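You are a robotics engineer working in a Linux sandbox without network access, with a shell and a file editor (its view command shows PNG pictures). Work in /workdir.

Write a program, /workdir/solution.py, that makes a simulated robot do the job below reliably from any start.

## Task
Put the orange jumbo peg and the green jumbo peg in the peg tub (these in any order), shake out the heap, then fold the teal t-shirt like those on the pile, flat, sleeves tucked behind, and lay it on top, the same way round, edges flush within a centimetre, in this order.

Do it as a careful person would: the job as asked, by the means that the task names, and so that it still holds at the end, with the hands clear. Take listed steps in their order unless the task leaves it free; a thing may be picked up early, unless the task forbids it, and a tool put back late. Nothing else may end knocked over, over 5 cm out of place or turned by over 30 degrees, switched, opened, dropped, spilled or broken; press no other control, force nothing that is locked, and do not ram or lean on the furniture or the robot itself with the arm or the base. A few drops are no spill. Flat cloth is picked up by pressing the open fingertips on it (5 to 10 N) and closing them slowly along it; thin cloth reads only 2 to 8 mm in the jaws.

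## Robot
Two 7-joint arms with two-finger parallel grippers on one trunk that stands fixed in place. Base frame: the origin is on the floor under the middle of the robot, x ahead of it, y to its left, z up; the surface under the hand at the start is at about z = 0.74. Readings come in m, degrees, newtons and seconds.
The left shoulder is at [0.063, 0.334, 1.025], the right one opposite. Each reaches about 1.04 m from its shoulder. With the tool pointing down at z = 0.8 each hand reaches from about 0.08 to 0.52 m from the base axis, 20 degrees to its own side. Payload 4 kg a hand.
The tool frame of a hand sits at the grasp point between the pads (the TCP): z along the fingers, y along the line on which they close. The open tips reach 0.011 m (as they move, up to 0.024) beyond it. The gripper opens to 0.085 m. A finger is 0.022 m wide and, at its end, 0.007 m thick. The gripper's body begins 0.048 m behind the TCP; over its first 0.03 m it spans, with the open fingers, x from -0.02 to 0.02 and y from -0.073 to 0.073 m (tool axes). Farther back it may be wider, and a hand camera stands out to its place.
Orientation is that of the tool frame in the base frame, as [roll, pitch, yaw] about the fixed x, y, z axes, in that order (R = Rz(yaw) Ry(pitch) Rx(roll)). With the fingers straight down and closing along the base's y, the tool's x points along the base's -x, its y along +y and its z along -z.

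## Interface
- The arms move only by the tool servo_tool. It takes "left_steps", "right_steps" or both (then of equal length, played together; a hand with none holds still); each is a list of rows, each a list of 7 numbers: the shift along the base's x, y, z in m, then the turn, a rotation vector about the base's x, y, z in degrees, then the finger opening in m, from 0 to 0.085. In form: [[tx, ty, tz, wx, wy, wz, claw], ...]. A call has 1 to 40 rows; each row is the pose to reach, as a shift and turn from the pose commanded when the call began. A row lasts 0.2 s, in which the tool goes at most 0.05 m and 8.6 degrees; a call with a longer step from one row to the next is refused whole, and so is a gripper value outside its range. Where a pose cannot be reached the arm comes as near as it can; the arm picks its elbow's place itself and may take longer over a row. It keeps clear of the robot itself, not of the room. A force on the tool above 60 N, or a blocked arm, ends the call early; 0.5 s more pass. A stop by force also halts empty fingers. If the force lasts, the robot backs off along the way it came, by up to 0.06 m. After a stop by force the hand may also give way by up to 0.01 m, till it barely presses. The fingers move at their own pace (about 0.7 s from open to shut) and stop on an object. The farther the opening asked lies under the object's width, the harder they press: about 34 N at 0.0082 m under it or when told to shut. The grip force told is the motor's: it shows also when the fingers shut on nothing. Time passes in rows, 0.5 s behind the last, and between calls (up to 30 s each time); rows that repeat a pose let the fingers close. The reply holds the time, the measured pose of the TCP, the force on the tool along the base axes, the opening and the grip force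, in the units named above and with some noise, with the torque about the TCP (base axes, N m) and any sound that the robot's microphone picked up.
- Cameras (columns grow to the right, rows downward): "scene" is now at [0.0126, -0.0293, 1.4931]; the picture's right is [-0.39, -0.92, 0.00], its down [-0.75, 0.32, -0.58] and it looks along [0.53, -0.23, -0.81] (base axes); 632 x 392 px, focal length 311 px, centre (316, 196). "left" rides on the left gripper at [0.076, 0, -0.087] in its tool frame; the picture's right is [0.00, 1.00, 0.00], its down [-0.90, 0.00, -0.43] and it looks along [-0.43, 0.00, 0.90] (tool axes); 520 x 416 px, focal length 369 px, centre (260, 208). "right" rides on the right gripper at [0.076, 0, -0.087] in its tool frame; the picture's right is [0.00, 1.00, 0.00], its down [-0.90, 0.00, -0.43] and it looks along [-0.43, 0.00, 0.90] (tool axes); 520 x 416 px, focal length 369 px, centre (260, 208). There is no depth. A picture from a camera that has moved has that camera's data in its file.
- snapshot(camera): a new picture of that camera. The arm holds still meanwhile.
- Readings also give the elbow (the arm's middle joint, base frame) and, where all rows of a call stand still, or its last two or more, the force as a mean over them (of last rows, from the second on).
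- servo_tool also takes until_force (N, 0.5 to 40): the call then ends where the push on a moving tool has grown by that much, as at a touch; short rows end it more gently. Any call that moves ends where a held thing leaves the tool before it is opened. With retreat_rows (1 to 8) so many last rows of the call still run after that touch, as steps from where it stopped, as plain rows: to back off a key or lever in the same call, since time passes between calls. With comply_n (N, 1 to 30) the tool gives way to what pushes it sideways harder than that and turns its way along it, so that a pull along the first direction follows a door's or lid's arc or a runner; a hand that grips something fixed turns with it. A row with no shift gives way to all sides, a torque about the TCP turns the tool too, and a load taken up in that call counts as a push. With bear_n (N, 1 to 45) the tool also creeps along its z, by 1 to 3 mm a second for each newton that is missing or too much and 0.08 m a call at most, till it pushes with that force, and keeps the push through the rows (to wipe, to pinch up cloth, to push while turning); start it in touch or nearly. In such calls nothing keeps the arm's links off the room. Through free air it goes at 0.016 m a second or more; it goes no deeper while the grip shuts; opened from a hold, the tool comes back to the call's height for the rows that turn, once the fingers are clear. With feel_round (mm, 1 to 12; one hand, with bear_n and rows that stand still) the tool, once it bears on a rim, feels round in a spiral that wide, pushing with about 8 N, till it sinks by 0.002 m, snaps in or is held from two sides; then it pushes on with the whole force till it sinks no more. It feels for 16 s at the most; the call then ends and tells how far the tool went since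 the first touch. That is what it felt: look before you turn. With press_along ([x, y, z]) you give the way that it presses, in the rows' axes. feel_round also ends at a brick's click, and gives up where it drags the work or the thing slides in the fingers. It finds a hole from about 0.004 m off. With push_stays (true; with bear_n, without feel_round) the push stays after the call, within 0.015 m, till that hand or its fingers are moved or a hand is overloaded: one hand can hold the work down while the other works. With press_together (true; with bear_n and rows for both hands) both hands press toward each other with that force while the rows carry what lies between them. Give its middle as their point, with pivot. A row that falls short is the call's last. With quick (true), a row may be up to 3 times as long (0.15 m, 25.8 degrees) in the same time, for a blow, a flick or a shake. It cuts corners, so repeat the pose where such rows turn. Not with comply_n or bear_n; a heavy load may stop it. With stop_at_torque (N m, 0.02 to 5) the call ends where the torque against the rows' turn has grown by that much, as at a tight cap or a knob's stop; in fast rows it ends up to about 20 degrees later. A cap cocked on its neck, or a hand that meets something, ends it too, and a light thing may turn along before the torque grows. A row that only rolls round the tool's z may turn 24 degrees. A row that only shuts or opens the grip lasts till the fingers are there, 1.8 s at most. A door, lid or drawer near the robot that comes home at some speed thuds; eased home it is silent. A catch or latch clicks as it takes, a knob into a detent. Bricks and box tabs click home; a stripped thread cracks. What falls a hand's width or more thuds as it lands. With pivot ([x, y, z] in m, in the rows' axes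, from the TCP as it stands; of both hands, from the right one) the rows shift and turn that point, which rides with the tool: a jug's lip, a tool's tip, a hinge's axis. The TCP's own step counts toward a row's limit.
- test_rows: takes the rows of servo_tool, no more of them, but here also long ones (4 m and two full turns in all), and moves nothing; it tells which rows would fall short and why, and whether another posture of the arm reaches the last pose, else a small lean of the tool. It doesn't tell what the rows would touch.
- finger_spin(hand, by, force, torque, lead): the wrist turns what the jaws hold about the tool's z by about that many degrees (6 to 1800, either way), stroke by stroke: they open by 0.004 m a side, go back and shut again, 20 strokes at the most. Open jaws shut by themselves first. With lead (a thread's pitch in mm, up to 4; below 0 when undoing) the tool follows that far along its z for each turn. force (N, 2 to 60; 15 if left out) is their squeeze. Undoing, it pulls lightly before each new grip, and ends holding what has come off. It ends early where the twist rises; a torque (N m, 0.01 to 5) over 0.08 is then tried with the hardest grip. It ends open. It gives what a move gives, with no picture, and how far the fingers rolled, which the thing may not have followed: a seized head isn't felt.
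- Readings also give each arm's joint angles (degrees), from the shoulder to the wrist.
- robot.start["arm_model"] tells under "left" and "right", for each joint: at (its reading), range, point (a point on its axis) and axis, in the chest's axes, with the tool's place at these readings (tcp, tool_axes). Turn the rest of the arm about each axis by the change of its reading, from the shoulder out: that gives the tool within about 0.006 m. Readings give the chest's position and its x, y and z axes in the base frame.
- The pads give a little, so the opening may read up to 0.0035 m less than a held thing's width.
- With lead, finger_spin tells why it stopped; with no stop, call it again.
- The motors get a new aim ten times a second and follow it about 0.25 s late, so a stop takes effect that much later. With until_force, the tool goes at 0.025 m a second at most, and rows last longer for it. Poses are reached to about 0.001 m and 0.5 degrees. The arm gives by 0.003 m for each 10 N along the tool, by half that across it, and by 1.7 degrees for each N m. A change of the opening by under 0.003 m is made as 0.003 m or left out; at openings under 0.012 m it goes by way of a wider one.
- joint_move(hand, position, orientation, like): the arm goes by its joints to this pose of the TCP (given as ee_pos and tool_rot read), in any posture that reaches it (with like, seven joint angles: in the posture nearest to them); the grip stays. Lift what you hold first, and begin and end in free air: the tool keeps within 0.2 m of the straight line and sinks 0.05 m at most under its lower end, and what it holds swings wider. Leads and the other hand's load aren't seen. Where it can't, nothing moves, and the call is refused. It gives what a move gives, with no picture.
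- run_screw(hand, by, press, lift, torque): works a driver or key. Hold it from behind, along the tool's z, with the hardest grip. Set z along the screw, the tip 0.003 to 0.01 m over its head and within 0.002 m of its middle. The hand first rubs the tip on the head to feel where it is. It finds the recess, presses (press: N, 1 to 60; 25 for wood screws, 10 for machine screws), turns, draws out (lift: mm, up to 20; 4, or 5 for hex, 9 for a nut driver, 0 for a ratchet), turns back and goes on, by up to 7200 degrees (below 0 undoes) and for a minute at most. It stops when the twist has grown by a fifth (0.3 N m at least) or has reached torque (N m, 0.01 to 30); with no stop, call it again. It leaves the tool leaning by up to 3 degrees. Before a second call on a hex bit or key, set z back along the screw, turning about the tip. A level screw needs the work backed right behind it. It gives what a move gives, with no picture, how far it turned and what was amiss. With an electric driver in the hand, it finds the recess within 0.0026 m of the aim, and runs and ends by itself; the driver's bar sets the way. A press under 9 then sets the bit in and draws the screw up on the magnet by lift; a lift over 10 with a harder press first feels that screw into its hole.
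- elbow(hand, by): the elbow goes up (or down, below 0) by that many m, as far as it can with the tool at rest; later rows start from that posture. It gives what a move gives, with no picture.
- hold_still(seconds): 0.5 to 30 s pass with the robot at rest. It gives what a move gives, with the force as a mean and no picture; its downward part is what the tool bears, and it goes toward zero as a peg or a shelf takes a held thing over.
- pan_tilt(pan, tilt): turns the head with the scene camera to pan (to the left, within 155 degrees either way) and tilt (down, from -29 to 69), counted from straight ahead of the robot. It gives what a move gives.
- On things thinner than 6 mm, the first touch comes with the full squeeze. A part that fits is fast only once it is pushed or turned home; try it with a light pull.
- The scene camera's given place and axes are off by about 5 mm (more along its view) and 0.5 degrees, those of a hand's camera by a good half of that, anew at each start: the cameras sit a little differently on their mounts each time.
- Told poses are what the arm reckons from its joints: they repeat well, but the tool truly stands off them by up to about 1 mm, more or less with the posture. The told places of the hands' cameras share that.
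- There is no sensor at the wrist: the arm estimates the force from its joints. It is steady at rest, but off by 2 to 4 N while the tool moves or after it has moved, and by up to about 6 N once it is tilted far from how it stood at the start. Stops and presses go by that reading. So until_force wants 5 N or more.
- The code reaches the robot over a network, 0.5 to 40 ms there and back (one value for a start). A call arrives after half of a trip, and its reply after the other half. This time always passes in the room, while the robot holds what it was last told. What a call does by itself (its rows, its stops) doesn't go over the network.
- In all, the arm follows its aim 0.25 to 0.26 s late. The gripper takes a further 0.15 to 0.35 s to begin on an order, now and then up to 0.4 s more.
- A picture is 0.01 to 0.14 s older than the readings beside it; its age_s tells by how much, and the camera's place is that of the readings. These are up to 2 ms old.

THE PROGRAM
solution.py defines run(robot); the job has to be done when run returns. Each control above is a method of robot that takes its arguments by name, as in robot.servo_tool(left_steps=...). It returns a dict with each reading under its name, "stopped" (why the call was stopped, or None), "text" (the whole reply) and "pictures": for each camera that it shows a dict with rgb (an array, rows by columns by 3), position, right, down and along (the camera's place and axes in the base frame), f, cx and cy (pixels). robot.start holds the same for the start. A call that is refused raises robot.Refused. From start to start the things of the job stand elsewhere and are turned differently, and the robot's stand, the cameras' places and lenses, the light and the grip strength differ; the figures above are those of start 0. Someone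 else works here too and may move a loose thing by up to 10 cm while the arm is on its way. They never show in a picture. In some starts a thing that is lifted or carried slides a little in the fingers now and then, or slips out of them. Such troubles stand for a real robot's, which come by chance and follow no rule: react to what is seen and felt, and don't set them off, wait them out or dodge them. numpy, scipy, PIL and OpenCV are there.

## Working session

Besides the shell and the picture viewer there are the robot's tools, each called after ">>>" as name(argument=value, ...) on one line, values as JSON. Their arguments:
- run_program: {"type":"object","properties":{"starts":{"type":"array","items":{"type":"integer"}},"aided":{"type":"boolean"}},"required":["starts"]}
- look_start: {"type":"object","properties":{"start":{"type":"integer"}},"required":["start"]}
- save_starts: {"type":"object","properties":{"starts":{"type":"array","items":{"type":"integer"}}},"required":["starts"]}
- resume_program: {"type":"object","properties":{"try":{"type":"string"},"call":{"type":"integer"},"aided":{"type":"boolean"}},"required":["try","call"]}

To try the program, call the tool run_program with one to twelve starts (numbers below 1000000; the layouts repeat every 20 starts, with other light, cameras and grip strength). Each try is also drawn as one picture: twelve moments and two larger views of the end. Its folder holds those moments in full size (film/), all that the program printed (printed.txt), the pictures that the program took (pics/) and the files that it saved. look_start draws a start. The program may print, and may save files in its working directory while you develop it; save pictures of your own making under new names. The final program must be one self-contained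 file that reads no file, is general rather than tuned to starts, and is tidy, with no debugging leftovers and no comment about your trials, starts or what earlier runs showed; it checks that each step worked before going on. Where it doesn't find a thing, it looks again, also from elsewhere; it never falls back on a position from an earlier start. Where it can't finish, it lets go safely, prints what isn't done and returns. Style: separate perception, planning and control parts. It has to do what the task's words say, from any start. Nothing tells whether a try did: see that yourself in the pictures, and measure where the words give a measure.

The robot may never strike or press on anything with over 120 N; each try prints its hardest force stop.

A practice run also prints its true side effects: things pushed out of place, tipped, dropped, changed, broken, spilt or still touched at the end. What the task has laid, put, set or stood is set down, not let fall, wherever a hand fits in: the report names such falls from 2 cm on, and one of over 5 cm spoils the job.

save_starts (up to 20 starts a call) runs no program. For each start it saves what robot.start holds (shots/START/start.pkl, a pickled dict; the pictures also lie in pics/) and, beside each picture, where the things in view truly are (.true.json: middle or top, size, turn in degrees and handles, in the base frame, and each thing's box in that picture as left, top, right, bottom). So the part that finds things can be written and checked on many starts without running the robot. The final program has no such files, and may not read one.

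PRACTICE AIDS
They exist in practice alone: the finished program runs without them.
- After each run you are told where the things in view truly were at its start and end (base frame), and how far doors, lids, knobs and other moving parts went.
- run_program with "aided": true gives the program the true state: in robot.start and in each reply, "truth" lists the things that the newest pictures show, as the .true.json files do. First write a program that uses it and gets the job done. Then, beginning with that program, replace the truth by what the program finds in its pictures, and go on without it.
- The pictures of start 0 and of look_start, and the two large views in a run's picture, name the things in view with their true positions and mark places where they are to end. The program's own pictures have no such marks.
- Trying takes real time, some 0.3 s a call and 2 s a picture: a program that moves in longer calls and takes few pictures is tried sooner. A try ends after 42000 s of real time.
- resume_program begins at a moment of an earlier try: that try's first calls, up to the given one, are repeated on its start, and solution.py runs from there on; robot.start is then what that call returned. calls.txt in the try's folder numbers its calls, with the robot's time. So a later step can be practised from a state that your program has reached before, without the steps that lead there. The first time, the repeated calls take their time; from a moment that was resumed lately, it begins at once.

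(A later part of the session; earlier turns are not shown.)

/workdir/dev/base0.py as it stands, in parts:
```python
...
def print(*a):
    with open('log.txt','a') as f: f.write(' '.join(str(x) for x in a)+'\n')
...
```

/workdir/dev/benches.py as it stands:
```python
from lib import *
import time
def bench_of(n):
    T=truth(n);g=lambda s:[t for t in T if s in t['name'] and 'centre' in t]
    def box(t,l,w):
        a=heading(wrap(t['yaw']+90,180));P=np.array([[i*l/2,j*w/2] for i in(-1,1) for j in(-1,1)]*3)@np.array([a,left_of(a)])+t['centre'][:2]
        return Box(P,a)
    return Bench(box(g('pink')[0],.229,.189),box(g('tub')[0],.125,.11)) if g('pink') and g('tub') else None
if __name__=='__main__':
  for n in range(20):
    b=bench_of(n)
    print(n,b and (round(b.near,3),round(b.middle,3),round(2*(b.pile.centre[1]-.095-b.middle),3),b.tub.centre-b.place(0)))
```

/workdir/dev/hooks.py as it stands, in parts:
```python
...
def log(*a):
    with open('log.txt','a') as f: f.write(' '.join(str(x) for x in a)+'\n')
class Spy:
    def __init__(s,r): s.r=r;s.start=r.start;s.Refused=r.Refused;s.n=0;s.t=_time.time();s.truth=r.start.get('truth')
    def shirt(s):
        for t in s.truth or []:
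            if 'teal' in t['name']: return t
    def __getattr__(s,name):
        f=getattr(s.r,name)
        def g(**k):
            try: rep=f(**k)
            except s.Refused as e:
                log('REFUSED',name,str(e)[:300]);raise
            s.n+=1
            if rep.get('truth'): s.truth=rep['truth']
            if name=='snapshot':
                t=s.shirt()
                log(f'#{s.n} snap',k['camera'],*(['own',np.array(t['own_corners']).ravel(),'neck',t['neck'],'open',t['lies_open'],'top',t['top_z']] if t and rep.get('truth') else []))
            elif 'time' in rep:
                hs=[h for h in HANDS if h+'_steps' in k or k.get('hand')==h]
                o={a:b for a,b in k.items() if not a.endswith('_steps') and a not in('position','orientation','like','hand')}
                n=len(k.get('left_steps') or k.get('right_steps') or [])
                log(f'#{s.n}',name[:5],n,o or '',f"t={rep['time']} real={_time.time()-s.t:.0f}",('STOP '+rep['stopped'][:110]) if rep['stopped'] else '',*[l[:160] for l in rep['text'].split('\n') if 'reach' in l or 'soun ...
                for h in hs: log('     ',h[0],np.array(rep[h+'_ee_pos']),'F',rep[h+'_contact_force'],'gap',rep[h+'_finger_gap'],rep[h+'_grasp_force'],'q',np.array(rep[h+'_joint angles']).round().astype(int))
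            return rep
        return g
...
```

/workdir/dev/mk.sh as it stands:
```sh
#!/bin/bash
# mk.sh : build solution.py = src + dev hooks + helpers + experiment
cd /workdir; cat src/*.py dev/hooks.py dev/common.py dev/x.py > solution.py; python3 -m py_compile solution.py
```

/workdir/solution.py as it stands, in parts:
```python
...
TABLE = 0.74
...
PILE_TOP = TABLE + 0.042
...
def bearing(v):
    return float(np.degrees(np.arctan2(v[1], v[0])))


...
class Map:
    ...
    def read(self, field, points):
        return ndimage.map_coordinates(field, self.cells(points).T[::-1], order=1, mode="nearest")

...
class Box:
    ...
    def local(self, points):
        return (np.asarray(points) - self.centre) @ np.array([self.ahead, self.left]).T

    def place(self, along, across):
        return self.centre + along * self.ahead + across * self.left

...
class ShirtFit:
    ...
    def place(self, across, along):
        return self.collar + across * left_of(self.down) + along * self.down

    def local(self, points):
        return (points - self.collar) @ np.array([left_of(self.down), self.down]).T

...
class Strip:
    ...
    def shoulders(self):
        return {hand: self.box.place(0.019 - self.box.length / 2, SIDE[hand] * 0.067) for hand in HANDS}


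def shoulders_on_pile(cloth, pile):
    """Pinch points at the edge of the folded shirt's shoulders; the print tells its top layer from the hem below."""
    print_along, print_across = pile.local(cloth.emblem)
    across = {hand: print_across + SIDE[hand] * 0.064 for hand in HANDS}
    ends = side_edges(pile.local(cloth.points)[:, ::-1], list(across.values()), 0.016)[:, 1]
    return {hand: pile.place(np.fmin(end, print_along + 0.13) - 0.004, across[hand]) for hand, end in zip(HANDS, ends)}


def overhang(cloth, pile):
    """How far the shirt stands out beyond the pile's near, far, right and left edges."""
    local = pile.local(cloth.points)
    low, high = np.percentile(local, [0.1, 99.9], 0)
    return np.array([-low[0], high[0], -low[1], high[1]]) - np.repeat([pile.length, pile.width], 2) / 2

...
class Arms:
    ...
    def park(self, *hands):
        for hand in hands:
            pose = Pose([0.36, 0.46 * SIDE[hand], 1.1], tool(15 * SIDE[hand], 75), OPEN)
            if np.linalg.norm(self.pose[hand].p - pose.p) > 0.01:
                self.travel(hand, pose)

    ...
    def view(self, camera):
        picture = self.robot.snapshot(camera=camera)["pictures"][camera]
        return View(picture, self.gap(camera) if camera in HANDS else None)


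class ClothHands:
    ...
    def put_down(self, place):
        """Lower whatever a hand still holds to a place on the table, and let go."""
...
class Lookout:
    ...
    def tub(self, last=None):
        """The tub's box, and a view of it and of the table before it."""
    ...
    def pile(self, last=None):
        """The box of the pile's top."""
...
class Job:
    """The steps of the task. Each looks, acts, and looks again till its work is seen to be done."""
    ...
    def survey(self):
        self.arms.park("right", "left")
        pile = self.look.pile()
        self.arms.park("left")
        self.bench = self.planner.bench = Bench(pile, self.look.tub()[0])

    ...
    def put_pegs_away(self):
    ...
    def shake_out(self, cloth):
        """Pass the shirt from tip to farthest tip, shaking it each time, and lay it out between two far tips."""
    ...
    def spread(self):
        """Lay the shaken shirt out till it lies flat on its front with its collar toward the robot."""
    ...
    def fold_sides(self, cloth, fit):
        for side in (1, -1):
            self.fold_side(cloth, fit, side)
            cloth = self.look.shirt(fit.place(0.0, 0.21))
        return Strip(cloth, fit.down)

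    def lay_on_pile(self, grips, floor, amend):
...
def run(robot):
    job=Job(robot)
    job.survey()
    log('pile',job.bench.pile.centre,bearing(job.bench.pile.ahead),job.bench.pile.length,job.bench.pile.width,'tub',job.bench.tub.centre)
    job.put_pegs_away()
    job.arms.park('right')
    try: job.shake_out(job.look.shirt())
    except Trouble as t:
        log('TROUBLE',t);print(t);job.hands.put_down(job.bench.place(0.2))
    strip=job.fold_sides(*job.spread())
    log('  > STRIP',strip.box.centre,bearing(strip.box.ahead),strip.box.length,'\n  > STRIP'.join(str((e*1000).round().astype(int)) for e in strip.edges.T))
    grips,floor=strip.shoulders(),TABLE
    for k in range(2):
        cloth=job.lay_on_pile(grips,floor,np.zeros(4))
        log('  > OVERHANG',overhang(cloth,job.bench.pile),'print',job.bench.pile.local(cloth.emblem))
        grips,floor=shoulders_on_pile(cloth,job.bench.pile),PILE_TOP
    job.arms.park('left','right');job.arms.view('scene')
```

```bash
cd /workdir; cat > dev/x.py <<'E'
@dev
def run(robot):
    job=Job(robot)
    job.survey()
    log('pile',job.bench.pile.centre,bearing(job.bench.pile.ahead),job.bench.pile.length,job.bench.pile.width,'tub',job.bench.tub.centre)
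    job.put_pegs_away()
    job.arms.park('right')
    try: job.shake_out(job.look.shirt())
    except Trouble as t:
        log('TROUBLE',t);print(t);job.hands.put_down(job.bench.place(0.2))
    strip=job.fold_sides(*job.spread())
    log('  > STRIP',strip.box.centre,bearing(strip.box.ahead),strip.box.length,'\n  > STRIP'.join(str((e*1000).round().astype(int)) for e in strip.edges.T))
    grips,floor=strip.shoulders(),TABLE
    amend=np.zeros(4)
    for k in range(3):
        cloth=job.lay_on_pile(grips,floor,amend)
        o=overhang(cloth,job.bench.pile)
        log('  > OVERHANG',o,'print',job.bench.pile.local(cloth.emblem),'amend',amend)
        grips,floor=shoulders_on_pile(cloth,job.bench.pile),PILE_TOP
        if k==1: amend=np.clip(np.array([2*(o[0]-.003)+o[1]-.003,0,.003-o[1],0]),-.04,.04)
    job.arms.park('left','right');job.arms.view('scene')
E
python3 - <<'E'
p='/workdir/dev/hooks.py';s=open(p).read()
s=s.replace("            s.n+=1\n","            s.n+=1\n            if rep.get('time',0)>CAP and name=='joint_move': raise TimeoutError('cap')\n")
s=s.replace("class Spy:","CAP=640\nclass Spy:")
open(p,'w').write(s)
E
bash dev/mk.sh; grep -n "class Strip" -A14 solution.py | head -30; cat dev/mock.py | head -50
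```

```text
530:class Strip:
531-    """The shirt with its sides folded in: a box with ahead toward the hem, and the half widths along it."""
532-
533-    def __init__(self, cloth, ahead):
534-        self.box = squared_box(cloth.points, ahead)
535-        stations = np.arange(0.05, self.box.length - 0.02, 0.02) - self.box.length / 2
536-        self.edges = side_edges(self.box.local(cloth.points), stations)
537-        self.box.centre = self.box.place(0.0, np.nanmedian(self.edges.mean(1)))
538-        self.edges = np.abs(self.edges - np.nanmedian(self.edges.mean(1)))
539-
540-    def shoulders(self):
541-        return {hand: self.box.place(0.019 - self.box.length / 2, SIDE[hand] * 0.067) for hand in HANDS}
542-
543-
544-def shoulders_on_pile(cloth, pile):
"""mock.py [start] : dry-run solution.py on a kinematic robot (no cloth)"""
import sys,pickle,runpy,os,numpy as np,copy
os.chdir('/tmp');
if os.path.exists('log.txt'):os.remove('log.txt')
G=runpy.run_path('/workdir/solution.py');R=G['Rotation']
def segd(a,b,c,d):
    t=np.linspace(0,1,12)[:,None];return np.linalg.norm((a+t*(b-a))[:,None]-(c+t*(d-c))[None],axis=2).min()
class Mock:
    class Refused(Exception):pass
    def __init__(s,n):
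        s.start=pickle.load(open(f'/workdir/shots/{n}/start.pkl','rb'));s.s=copy.deepcopy(s.start)
        s.K={h:G['Kinematics'](s.start,h) for h in G['HANDS']};s.P={h:(np.array(s.s[h+'_ee_pos']),G['tool'](0,90)) for h in s.K};s.s['text']=''
        for h in s.K:s.s[h+'_tool_rot']=s.P[h][1].as_euler('xyz',degrees=True).tolist()
    def put(s,h,p,r,g=None):
        s.P[h]=(p,r);s.s[h+'_ee_pos']=p.tolist();s.s[h+'_tool_rot']=r.as_euler('xyz',degrees=True).tolist()
        if g is not None:s.s[h+'_finger_gap']=max(g,0.003)
        q=s.K[h].posture(p,r)
        if q is not None:s.s[h+'_joint angles']=np.degrees(q).tolist()
        return -1 if q is None else s.K[h].ease(q)
    def clear(s):
        C={}
        for h in s.K:
            C[h]=s.K[h].body(np.radians(s.s[h+'_joint angles']))
        return (G['distance'].cdist(C['left'],C['right'])-G['BALLS'][:,None]-G['BALLS']).min()
    def servo_tool(s,**k):
        hs=[h for h in s.K if h+'_steps' in k];P0=dict(s.P);n=len(k[hs[0]+'_steps']);e=99;c=9;m=3 if k.get('quick') else 1
        assert n<=40
        for i in range(n):
            for h in hs:
                row=k[h+'_steps'][i];p=P0[h][0]+row[:3];r=R.from_rotvec(row[3:6],degrees=True)*P0[h][1]
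                assert np.linalg.norm(p-s.P[h][0])<=0.05*m and np.degrees((r*s.P[h][1].inv()).magnitude())<=8.6*m and 0<=row[6]<=0.085,(h,i,row)
                e=min(e,s.put(h,p,r,row[6]))
            c=min(c,s.clear())
        s.s['time']=round(s.s['time']+0.2*n+.5,1)
        if e<6 or c<0.03:print('t',s.s['time'],'rows',n,'ease',round(e),'clear',round(c,3),{h:np.round(s.P[h][0],3) for h in hs})
        return dict(s.s)
    def joint_move(s,hand,position,orientation,like=None):
        e=s.put(hand,np.array(position),R.from_euler('xyz',orientation,degrees=True));c=s.clear()
        if e<6 or c<0.03:print('jm',hand,position,'ease',round(e),'clear',round(c,3))
        return dict(s.s)
    def pan_tilt(s,**k):return dict(s.s)
    def hold_still(s,**k):return dict(s.s)
    def snapshot(s,camera):return {'pictures':{camera:s.start['pictures'][camera]}}
m=Mock(int(sys.argv[1]) if len(sys.argv)>1 else 19);G['run'](m);print('mock done',m.s['time'])
```

```bash
cd /workdir/dev; cat e.py; time python3 e.py
```

```text
from benches import *
import pickle
# dry run of the new steps on saved pictures with a stand-in robot
start=pickle.load(open('/workdir/shots/19/start.pkl','rb'))
class R:
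    Refused=KeyError
    def __init__(s): s.start=start
job=Job(R());job.bench=job.planner.bench=bench_of(19)
A=job.arms
def play(rows,**o):
    for h,r in rows.items(): A.pose[h]=r[-1]
A.play=play;A.travel=lambda h,p:A.pose.__setitem__(h,p);A.holds=lambda h,t:t<0.005;A.turn_head=lambda *a:0
A.body=lambda h:A.kinematics[h].body(A.kinematics[h].posture(np.array([0.36,0.46*SIDE[h],1.1]),tool(15*SIDE[h],75)))
cur=[None]
A.view=lambda c:V(pics('016_start43/pics/*scene')[-2]) if c=='scene' else cur[0]
def cl(f):
    v=V(f);cur[0]=v;return Cloth(v,v.position[:2]+[0.07,0])
for n in (40,43,44,45,46,53,57):
    job.bench=job.planner.bench=bench_of(n%20) or bench_of(18)
    c=cl(pics(f'016_start{n}/pics/*t')[-1]);f=ShirtFit(c);t=time.time()
    (job.lay_by_hem(c,f) if f.shows_hem else job.lay_by_tips(c));print(n,f.shows_hem,A.pose['left'].p,round(time.time()-t,1))
job.bench=job.planner.bench=bench_of(19)
c=cl(pics('010_start19/pics/*t')[-1]);f=ShirtFit(c);print(f.flat,f.cover,f.top,f.spill,f.hem,c.front_up,bearing(f.down),f.collar)
cl(pics('011_start19/pics/*t')[-1])
s=job.fold_sides(c,f);print(s.box.centre,s.box.length,s.edges.T.round(3),s.shoulders())
cl(pics('013_start19/pics/*t')[-1])
c=job.lay_on_pile(s.shoulders(),TABLE,np.zeros(4));print(overhang(c,job.bench.pile),shoulders_on_pile(c,job.bench.pile));job.lay_on_pile(shoulders_on_pile(c,job.bench.pile),PILE_TOP,np.zeros(4))
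for n,p in ((71,180),(62,169),(75,147),(60,171)):
    job.bench=job.planner.bench=bench_of(n%20);c=cl(pics(f'017_start{n}/pics/{p}*')[0]);job.lay_by_shoulders(c,ShirtFit(c))
for n,p in ((60,211),(73,171)):
    job.bench=job.planner.bench=bench_of(n%20);c=cl(pics(f'017_start{n}/pics/{p}*')[0]);job.fold_sides(c,ShirtFit(c))
for n in (61,79,64):
    f=[f for f in pics(f'017_start{n}/pics/*scene')][-1];b=bench_of(n%20)
    print(n,[hangs_front_on(V(f),at(b.place(.17),1.04),heading(90)) for f in pics(f'017_start{n}/pics/*scene')])
40 False [0.36 0.46 1.1 ] 1.1
43 False [0.36 0.46 1.1 ] 1.0
44 False [0.36 0.46 1.1 ] 0.9
45 True [0.36 0.46 1.1 ] 1.1
46 True [0.36 0.46 1.1 ] 1.0
53 False [0.36 0.46 1.1 ] 0.6
57 False [0.36 0.46 1.1 ] 0.6
True 0.9690743141217733 0.7476855654565089 0.014633378 0.8913506044861894 False -0.2753897126492348 [ 0.377 -0.157]
[ 0.599 -0.157] 0.440374612120351 [[0.081 0.086 0.086 0.089 0.089 0.092 0.094 0.097 0.097 0.098 0.097 0.097 0.096 0.096 0.095 0.093 0.09  0.088 0.087]
 [0.085 0.087 0.09  0.09  0.089 0.089 0.09  0.092 0.091 0.092 0.092 0.093 0.094 0.094 0.095 0.095 0.094 0.096 0.097]] {'left': array([ 0.396, -0.095]), 'right': array([ 0.4  , -0.229])}
[-0.04   0.033 -0.008 -0.001] {'left': array([0.451, 0.255]), 'right': array([0.455, 0.127])}
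61 [False, False, False, False, True, True, True, True, False, False, False, False]
79 [False, False, False, False, True, True, False, True, False, False, False, False, False]
64 [False, False, False, False, False, False, False, False, False]
real	0m19.853s
user	0m19.850s
sys	0m0.256s
```

>>> run_program(starts=[80,81,82,83,85,87,88,89,92,93,94,97])

```text
start 80: the program ran to its end; ended at 654 s after 239 calls; force stops 0; side effects: none; picture: runs/018_start80/film.png
truly, at the start (base frame, m): jumbo peg middle [0.471, -0.426, 0.756], turned -91.0 degrees; peg tub top [0.572, -0.437, 0.752], turned -96.0 degrees; jumbo peg middle [0.4, -0.403, 0.756], turned 130.0 degrees; teal t-shirt middle [0.523, -0.1, 0.775], its own corners (two of the hem, then the upper outer ends) [[0.567, -0.107, 0.741], [0.517, -0.127, 0.742], [0.407, -0.109, 0.741], [0.563, -0.042, 0.741]], the middle of its top edge [0.494, -0.099, 0.796], 18% lying open; peg tub middle [0.572, -0.437, 0.77], turned -96.0 degrees; small wooden board middle [0.513, -0.43, 0.744], turned -96.0 degrees; folded pink t-shirt middle [0.398, 0.175, 0.771], turned -88.0 degrees; folded yellow t-shirt middle [0.408, 0.179, 0.75], turned -89.0 degrees
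truly, at the end (base frame, m): jumbo peg middle [0.591, -0.442, 0.76], turned -96.0 degrees; peg tub top [0.573, -0.437, 0.752], turned -96.0 degrees; jumbo peg middle [0.549, -0.439, 0.76], turned 84.0 degrees; teal t-shirt middle [0.546, -0.182, 0.747], its own corners (two of the hem, then the upper outer ends) [[0.751, -0.133, 0.756], [0.771, -0.296, 0.753], [0.49, -0.309, 0.741], [0.441, -0.174, 0.754]], the middle of its top edge [0.353, -0.19, 0.742], 67% lying open; peg tub middle [0.573, -0.437, 0.77], turned -96.0 degrees; small wooden board middle [0.513, -0.43, 0.744], turned -96.0 degrees; folded pink t-shirt middle [0.398, 0.175, 0.771], turned -88.0 degrees
EXC ')
                                                     ^^^^^^^^^^^^^^^^^^^^^^^^^
TimeoutError: cap

start 81: the program ran to its end; ended at 539 s after 187 calls; force stops 0; side effects: child tee is still touched; picture: runs/018_start81/film.png
truly, at the start (base frame, m): jumbo peg middle [0.475, -0.389, 0.756], turned -81.0 degrees; peg tub top [0.577, -0.381, 0.752], turned -86.0 degrees; jumbo peg middle [0.418, -0.393, 0.756], turned -92.0 degrees; teal t-shirt middle [0.523, -0.099, 0.775], its own corners (two of the hem, then the upper outer ends) [[0.567, -0.107, 0.741], [0.517, -0.126, 0.742], [0.408, -0.109, 0.741], [0.563, -0.042, 0.741]], the middle of its top edge [0.494, -0.099, 0.796], 18% lying open; folded pink t-shirt middle [0.397, 0.182, 0.771], turned -89.0 degrees; small wooden board middle [0.517, -0.386, 0.744], turned -86.0 degrees; folded yellow t-shirt middle [0.405, 0.184, 0.75], turned -91.0 degrees; peg tub middle [0.577, -0.381, 0.77], turned -86.0 degrees
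truly, at the end (base frame, m): jumbo peg middle [0.558, -0.383, 0.76], turned -87.0 degrees; peg tub top [0.577, -0.381, 0.752], turned -86.0 degrees; jumbo peg middle [0.599, -0.38, 0.76], turned -86.0 degrees; teal t-shirt middle [0.391, 0.184, 0.797], its own corners (two of the hem, then the upper outer ends) [[0.491, 0.186, 0.79], [0.485, 0.167, 0.789], [0.424, 0.098, 0.786], [0.4, 0.235, 0.79]], the middle of its top edge [0.487, 0.183, 0.802], 23% lying open; folded pink t-shirt middle [0.398, 0.182, 0.771], turned -90.0 degrees; folded yellow t-shirt middle [0.406, 0.184, 0.75], turned -91.0 degrees; washing tray middle [0.715, 0.327, 0.77], turned -99.0 degrees
EXC f"the {hand} hand doesn't hold the shirt")
<run_path>.Trouble: the left hand doesn't hold the shirt

start 82: the program ran to its end; ended at 560 s after 205 calls; force stops 0; side effects: child tee is still touched; picture: runs/018_start82/film.png
truly, at the start (base frame, m): jumbo peg middle [0.582, -0.474, 0.756], turned -100.0 degrees; peg tub top [0.68, -0.5, 0.752], turned -105.0 degrees; jumbo peg middle [0.526, -0.458, 0.756], turned -111.0 degrees; teal t-shirt middle [0.623, -0.15, 0.775], its own corners (two of the hem, then the upper outer ends) [[0.667, -0.157, 0.741], [0.617, -0.177, 0.742], [0.507, -0.159, 0.741], [0.663, -0.092, 0.741]], the middle of its top edge [0.594, -0.149, 0.796], 18% lying open; folded pink t-shirt middle [0.491, 0.112, 0.771], turned -88.0 degrees; small wooden board middle [0.622, -0.485, 0.744], turned -105.0 degrees; folded yellow t-shirt middle [0.5, 0.115, 0.75], turned -89.0 degrees; peg tub middle [0.68, -0.5, 0.77], turned -105.0 degrees
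truly, at the end (base frame, m): jumbo peg middle [0.702, -0.504, 0.76], turned -105.0 degrees; peg tub top [0.68, -0.5, 0.752], turned -105.0 degrees; jumbo peg middle [0.661, -0.495, 0.76], turned -104.0 degrees; teal t-shirt middle [0.485, 0.107, 0.793], its own corners (two of the hem, then the upper outer ends) [[0.559, 0.18, 0.786], [0.563, 0.026, 0.788], [0.47, -0.008, 0.741], [0.491, 0.185, 0.796]], the middle of its top edge [0.609, 0.111, 0.773], 32% lying open; folded pink t-shirt middle [0.491, 0.112, 0.771], turned -88.0 degrees; folded yellow t-shirt middle [0.5, 0.115, 0.75], turned -89.0 degrees; washing tray middle [0.821, 0.273, 0.77], turned -85.0 degrees
EXC f"the {hand} hand doesn't hold the shirt")
<run_path>.Trouble: the left hand doesn't hold the shirt

start 83: the program ran to its end; ended at 517 s after 177 calls; force stops 0; side effects: child tee is still touched; picture: runs/018_start83/film.png
truly, at the start (base frame, m): jumbo peg middle [0.479, -0.388, 0.756], turned -91.0 degrees; peg tub top [0.581, -0.398, 0.752], turned -96.0 degrees; jumbo peg middle [0.421, -0.382, 0.756], turned -102.0 degrees; teal t-shirt middle [0.519, -0.103, 0.772], its own corners (two of the hem, then the upper outer ends) [[0.515, -0.024, 0.741], [0.524, -0.096, 0.741], [0.421, -0.152, 0.741], [0.596, -0.048, 0.741]], the middle of its top edge [0.497, -0.187, 0.745], 21% lying open; small wooden board middle [0.521, -0.392, 0.744], turned -96.0 degrees; peg tub middle [0.581, -0.398, 0.77], turned -96.0 degrees; folded pink t-shirt middle [0.403, 0.15, 0.771], turned -96.0 degrees; folded yellow t-shirt middle [0.41, 0.146, 0.75], turned -98.0 degrees
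truly, at the end (base frame, m): jumbo peg middle [0.6, -0.401, 0.76], turned -96.0 degrees; peg tub top [0.581, -0.398, 0.752], turned -96.0 degrees; jumbo peg middle [0.56, -0.398, 0.76], turned -95.0 degrees; teal t-shirt middle [0.405, 0.171, 0.791], its own corners (two of the hem, then the upper outer ends) [[0.523, 0.177, 0.766], [0.335, 0.284, 0.742], [0.338, 0.051, 0.746], [0.441, 0.232, 0.798]], the middle of its top edge [0.527, 0.124, 0.78], 35% lying open; folded pink t-shirt middle [0.403, 0.15, 0.771], turned -96.0 degrees; folded yellow t-shirt middle [0.411, 0.146, 0.75], turned -98.0 degrees; washing tray middle [0.723, 0.367, 0.77], turned -90.0 degrees
EXC f"the {hand} hand doesn't hold the shirt")
<run_path>.Trouble: the left hand doesn't hold the shirt

start 85: the program ran to its end; ended at 465 s after 170 calls; force stops 0; side effects: child tee is still touched; picture: runs/018_start85/film.png
truly, at the start (base frame, m): jumbo peg middle [0.542, -0.339, 0.756], turned -91.0 degrees; peg tub top [0.643, -0.349, 0.752], turned -96.0 degrees; jumbo peg middle [0.484, -0.333, 0.756], turned -102.0 degrees; teal t-shirt middle [0.551, -0.047, 0.772], its own corners (two of the hem, then the upper outer ends) [[0.555, -0.126, 0.741], [0.546, -0.054, 0.741], [0.649, 0.003, 0.741], [0.474, -0.102, 0.741]], the middle of its top edge [0.573, 0.037, 0.745], 20% lying open; peg tub middle [0.643, -0.349, 0.77], turned -96.0 degrees; small wooden board middle [0.583, -0.343, 0.744], turned -96.0 degrees; folded pink t-shirt middle [0.456, 0.208, 0.771], turned -90.0 degrees; folded yellow t-shirt middle [0.464, 0.209, 0.75], turned -91.0 degrees
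truly, at the end (base frame, m): jumbo peg middle [0.664, -0.352, 0.76], turned -100.0 degrees; peg tub top [0.641, -0.345, 0.752], turned -99.0 degrees; jumbo peg middle [0.624, -0.341, 0.76], turned -98.0 degrees; teal t-shirt middle [0.442, 0.211, 0.795], its own corners (two of the hem, then the upper outer ends) [[0.536, 0.228, 0.793], [0.535, 0.171, 0.789], [0.446, 0.172, 0.792], [0.469, 0.248, 0.798]], the middle of its top edge [0.547, 0.211, 0.786], 26% lying open; folded pink t-shirt middle [0.457, 0.208, 0.771], turned -90.0 degrees; folded yellow t-shirt middle [0.464, 0.209, 0.75], turned -91.0 degrees; washing tray middle [0.762, 0.37, 0.77], turned -92.0 degrees
EXC "the {hand} hand doesn't hold the shirt")
<run_path>.Trouble: the right hand doesn't hold the shirt

start 87: the program ran to its end; ended at 479 s after 175 calls; force stops 0; side effects: none; picture: runs/018_start87/film.png
truly, at the start (base frame, m): jumbo peg middle [0.475, -0.486, 0.756], turned -70.0 degrees; peg tub top [0.573, -0.459, 0.752], turned -75.0 degrees; jumbo peg middle [0.419, -0.502, 0.756], turned -81.0 degrees; teal t-shirt middle [0.519, -0.103, 0.772], its own corners (two of the hem, then the upper outer ends) [[0.515, -0.024, 0.741], [0.524, -0.096, 0.741], [0.421, -0.152, 0.741], [0.596, -0.048, 0.741]], the middle of its top edge [0.497, -0.187, 0.745], 21% lying open; peg tub middle [0.573, -0.459, 0.77], turned -75.0 degrees; small wooden board middle [0.515, -0.475, 0.744], turned -75.0 degrees; folded pink t-shirt middle [0.397, 0.182, 0.771], turned -89.0 degrees; folded yellow t-shirt middle [0.405, 0.184, 0.75], turned -91.0 degrees
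truly, at the end (base frame, m): jumbo peg middle [0.553, -0.469, 0.76], turned -75.0 degrees; peg tub top [0.573, -0.459, 0.752], turned -75.0 degrees; jumbo peg middle [0.594, -0.457, 0.76], turned -75.0 degrees; teal t-shirt middle [0.388, 0.169, 0.79], its own corners (two of the hem, then the upper outer ends) [[0.473, 0.244, 0.787], [0.48, 0.088, 0.76], [0.332, 0.126, 0.787], [0.411, 0.246, 0.798]], the middle of its top edge [0.505, 0.161, 0.783], 34% lying open; folded pink t-shirt middle [0.397, 0.182, 0.771], turned -89.0 degrees; folded yellow t-shirt middle [0.405, 0.184, 0.75], turned -91.0 degrees; small wooden board middle [0.515, -0.475, 0.744], turned -75.0 degrees; peg tub middle [0.573, -0.459, 0.77], turned -75.0 degrees
EXC ~~~~~~~~~~~~~~~~~^~~~~~~~~~~~~
TypeError: unsupported operand type(s) for -: 'NoneType' and 'float'

start 88: the program ran to its end; ended at 567 s after 201 calls; force stops 0; side effects: child tee is still touched; picture: runs/018_start88/film.png
truly, at the start (base frame, m): jumbo peg middle [0.47, -0.33, 0.756], turned -65.0 degrees; peg tub top [0.565, -0.294, 0.752], turned -70.0 degrees; jumbo peg middle [0.415, -0.35, 0.756], turned -76.0 degrees; teal t-shirt middle [0.523, 0.001, 0.775], its own corners (two of the hem, then the upper outer ends) [[0.567, -0.007, 0.741], [0.517, -0.026, 0.742], [0.407, -0.009, 0.741], [0.563, 0.058, 0.741]], the middle of its top edge [0.494, 0.001, 0.796], 18% lying open; small wooden board middle [0.509, -0.315, 0.744], turned -70.0 degrees; peg tub middle [0.565, -0.294, 0.77], turned -70.0 degrees; folded pink t-shirt middle [0.397, 0.282, 0.771], turned -89.0 degrees; folded yellow t-shirt middle [0.405, 0.284, 0.75], turned -91.0 degrees
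truly, at the end (base frame, m): jumbo peg middle [0.546, -0.302, 0.76], turned -70.0 degrees; peg tub top [0.566, -0.294, 0.752], turned -70.0 degrees; jumbo peg middle [0.586, -0.287, 0.76], turned -69.0 degrees; teal t-shirt middle [0.392, 0.273, 0.796], its own corners (two of the hem, then the upper outer ends) [[0.489, 0.277, 0.798], [0.492, 0.239, 0.792], [0.421, 0.245, 0.788], [0.423, 0.315, 0.791]], the middle of its top edge [0.494, 0.286, 0.799], 25% lying open; folded pink t-shirt middle [0.397, 0.282, 0.771], turned -89.0 degrees; folded yellow t-shirt middle [0.405, 0.284, 0.75], turned -91.0 degrees; washing tray middle [0.703, 0.415, 0.77], turned -100.0 degrees
EXC f"the {hand} hand doesn't hold the shirt")
<run_path>.Trouble: the left hand doesn't hold the shirt

start 89: the program ran to its end; ended at 662 s after 230 calls; force stops 0; side effects: none; picture: runs/018_start89/film.png
truly, at the start (base frame, m): jumbo peg middle [0.469, -0.33, 0.756], turned -87.0 degrees; peg tub top [0.571, -0.334, 0.752], turned -92.0 degrees; jumbo peg middle [0.411, -0.329, 0.756], turned -98.0 degrees; teal t-shirt middle [0.519, -0.003, 0.772], its own corners (two of the hem, then the upper outer ends) [[0.515, 0.076, 0.741], [0.524, 0.004, 0.741], [0.421, -0.052, 0.741], [0.596, 0.052, 0.741]], the middle of its top edge [0.497, -0.087, 0.745], 21% lying open; peg tub middle [0.571, -0.334, 0.77], turned -92.0 degrees; small wooden board middle [0.511, -0.332, 0.744], turned -92.0 degrees; folded pink t-shirt middle [0.402, 0.247, 0.771], turned -89.0 degrees; folded yellow t-shirt middle [0.41, 0.249, 0.75], turned -90.0 degrees
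truly, at the end (base frame, m): jumbo peg middle [0.595, -0.334, 0.76], turned -92.0 degrees; peg tub top [0.571, -0.334, 0.752], turned -92.0 degrees; jumbo peg middle [0.553, -0.341, 0.76], turned -91.0 degrees; teal t-shirt middle [0.594, -0.061, 0.746], its own corners (two of the hem, then the upper outer ends) [[0.724, 0.088, 0.75], [0.748, -0.2, 0.751], [0.47, -0.26, 0.746], [0.467, 0.128, 0.754]], the middle of its top edge [0.4, -0.075, 0.743], 80% lying open; peg tub middle [0.571, -0.334, 0.77], turned -92.0 degrees; small wooden board middle [0.511, -0.332, 0.744], turned -92.0 degrees; folded pink t-shirt middle [0.402, 0.247, 0.771], turned -89.0 degrees; folded yellow t-shirt middle [0.41, 0.249, 0.75], turned -90.0 degrees
EXC ')
                                                     ^^^^^^^^^^^^^^^^^^^^^^^^^
TimeoutError: cap

start 92: the program ran to its end; ended at 619 s after 227 calls; force stops 0; side effects: child tee is still touched; picture: runs/018_start92/film.png
truly, at the start (base frame, m): jumbo peg middle [0.526, -0.516, 0.756], turned -76.0 degrees; peg tub top [0.627, -0.501, 0.752], turned -81.0 degrees; jumbo peg middle [0.469, -0.525, 0.756], turned -87.0 degrees; teal t-shirt middle [0.569, -0.153, 0.772], its own corners (two of the hem, then the upper outer ends) [[0.565, -0.074, 0.741], [0.574, -0.146, 0.741], [0.471, -0.202, 0.741], [0.646, -0.098, 0.741]], the middle of its top edge [0.547, -0.237, 0.745], 21% lying open; small wooden board middle [0.568, -0.51, 0.744], turned -81.0 degrees; folded pink t-shirt middle [0.455, 0.124, 0.771], turned -89.0 degrees; peg tub middle [0.627, -0.501, 0.77], turned -81.0 degrees; folded yellow t-shirt middle [0.463, 0.125, 0.75], turned -91.0 degrees
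truly, at the end (base frame, m): jumbo peg middle [0.605, -0.503, 0.76], turned -81.0 degrees; peg tub top [0.627, -0.501, 0.752], turned -81.0 degrees; jumbo peg middle [0.646, -0.499, 0.76], turned -80.0 degrees; teal t-shirt middle [0.437, 0.135, 0.806], its own corners (two of the hem, then the upper outer ends) [[0.522, 0.204, 0.783], [0.45, 0.246, 0.741], [0.477, 0.064, 0.782], [0.409, 0.159, 0.798]], the middle of its top edge [0.525, 0.085, 0.786], 22% lying open; folded pink t-shirt middle [0.455, 0.123, 0.771], turned -89.0 degrees; folded yellow t-shirt middle [0.463, 0.125, 0.75], turned -91.0 degrees; washing tray middle [0.793, 0.309, 0.77], turned -95.0 degrees
EXC f"the {hand} hand doesn't hold the shirt")
<run_path>.Trouble: the left hand doesn't hold the shirt

start 93: the program ran to its end; ended at 547 s after 189 calls; force stops 0; side effects: child tee is still touched; picture: runs/018_start93/film.png
truly, at the start (base frame, m): jumbo peg middle [0.617, -0.307, 0.756], turned -93.0 degrees; peg tub top [0.718, -0.321, 0.752], turned -98.0 degrees; jumbo peg middle [0.56, -0.298, 0.756], turned -104.0 degrees; teal t-shirt middle [0.673, 0.051, 0.775], its own corners (two of the hem, then the upper outer ends) [[0.717, 0.043, 0.741], [0.667, 0.024, 0.742], [0.557, 0.041, 0.741], [0.713, 0.108, 0.741]], the middle of its top edge [0.644, 0.051, 0.796], 18% lying open; folded pink t-shirt middle [0.578, 0.317, 0.771], turned -88.0 degrees; folded yellow t-shirt middle [0.587, 0.32, 0.75], turned -90.0 degrees
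truly, at the end (base frame, m): peg tub top [0.719, -0.321, 0.752], turned -98.0 degrees; jumbo peg middle [0.699, -0.321, 0.76], turned -97.0 degrees; teal t-shirt middle [0.575, 0.315, 0.797], its own corners (two of the hem, then the upper outer ends) [[0.665, 0.32, 0.795], [0.664, 0.3, 0.802], [0.608, 0.253, 0.797], [0.581, 0.362, 0.799]], the middle of its top edge [0.674, 0.317, 0.801], 22% lying open; folded pink t-shirt middle [0.579, 0.317, 0.771], turned -88.0 degrees; folded yellow t-shirt middle [0.587, 0.32, 0.75], turned -90.0 degrees; washing tray middle [0.878, 0.506, 0.77], turned -89.0 degrees
EXC "the {hand} hand doesn't hold the shirt")
<run_path>.Trouble: the right hand doesn't hold the shirt

start 94: the program ran to its end; ended at 548 s after 198 calls; force stops 0; side effects: none; picture: runs/018_start94/film.png
truly, at the start (base frame, m): jumbo peg middle [0.618, -0.53, 0.756], turned -76.0 degrees; peg tub top [0.719, -0.515, 0.752], turned -81.0 degrees; jumbo peg middle [0.56, -0.539, 0.756], turned -87.0 degrees; teal t-shirt middle [0.673, -0.149, 0.775], its own corners (two of the hem, then the upper outer ends) [[0.717, -0.157, 0.741], [0.667, -0.176, 0.742], [0.558, -0.159, 0.741], [0.713, -0.092, 0.741]], the middle of its top edge [0.644, -0.149, 0.796], 18% lying open; folded pink t-shirt middle [0.547, 0.132, 0.771], turned -89.0 degrees; folded yellow t-shirt middle [0.555, 0.134, 0.75], turned -91.0 degrees
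truly, at the end (base frame, m): jumbo peg middle [0.698, -0.516, 0.76], turned -82.0 degrees; peg tub top [0.719, -0.515, 0.752], turned -81.0 degrees; jumbo peg middle [0.741, -0.51, 0.76], turned -80.0 degrees; teal t-shirt middle [0.545, 0.145, 0.798], its own corners (two of the hem, then the upper outer ends) [[0.673, 0.188, 0.797], [0.644, 0.055, 0.791], [0.519, 0.09, 0.788], [0.538, 0.153, 0.79]], the middle of its top edge [0.617, 0.152, 0.796], 28% lying open; folded pink t-shirt middle [0.547, 0.132, 0.771], turned -89.0 degrees; folded yellow t-shirt middle [0.555, 0.134, 0.75], turned -91.0 degrees
EXC ~~~~~~~~~~~~~~~~~^~~~~~~~~~~~~
TypeError: unsupported operand type(s) for -: 'NoneType' and 'float'

start 97: the program ran to its end; ended at 640 s after 235 calls; force stops 0; side effects: none; picture: runs/018_start97/film.png
truly, at the start (base frame, m): jumbo peg middle [0.598, -0.492, 0.756], turned -102.0 degrees; peg tub top [0.695, -0.522, 0.752], turned -107.0 degrees; jumbo peg middle [0.543, -0.475, 0.756], turned -113.0 degrees; teal t-shirt middle [0.597, -0.15, 0.775], its own corners (two of the hem, then the upper outer ends) [[0.553, -0.143, 0.741], [0.603, -0.123, 0.742], [0.713, -0.14, 0.741], [0.557, -0.208, 0.741]], the middle of its top edge [0.627, -0.15, 0.796], 18% lying open; folded pink t-shirt middle [0.497, 0.132, 0.771], turned -89.0 degrees; folded yellow t-shirt middle [0.505, 0.134, 0.75], turned -91.0 degrees; small wooden board middle [0.638, -0.504, 0.744], turned -107.0 degrees
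truly, at the end (base frame, m): jumbo peg middle [0.711, -0.527, 0.76], turned -107.0 degrees; peg tub top [0.696, -0.522, 0.752], turned -107.0 degrees; jumbo peg middle [0.674, -0.511, 0.76], turned -107.0 degrees; teal t-shirt middle [0.595, -0.215, 0.745], its own corners (two of the hem, then the upper outer ends) [[0.81, -0.065, 0.755], [0.823, -0.348, 0.742], [0.491, -0.37, 0.741], [0.483, -0.051, 0.746]], the middle of its top edge [0.401, -0.234, 0.742], 90% lying open; peg tub middle [0.696, -0.522, 0.77], turned -107.0 degrees; small wooden board middle [0.638, -0.504, 0.744], turned -107.0 degrees
EXC ')
                                                     ^^^^^^^^^^^^^^^^^^^^^^^^^
TimeoutError: cap
```

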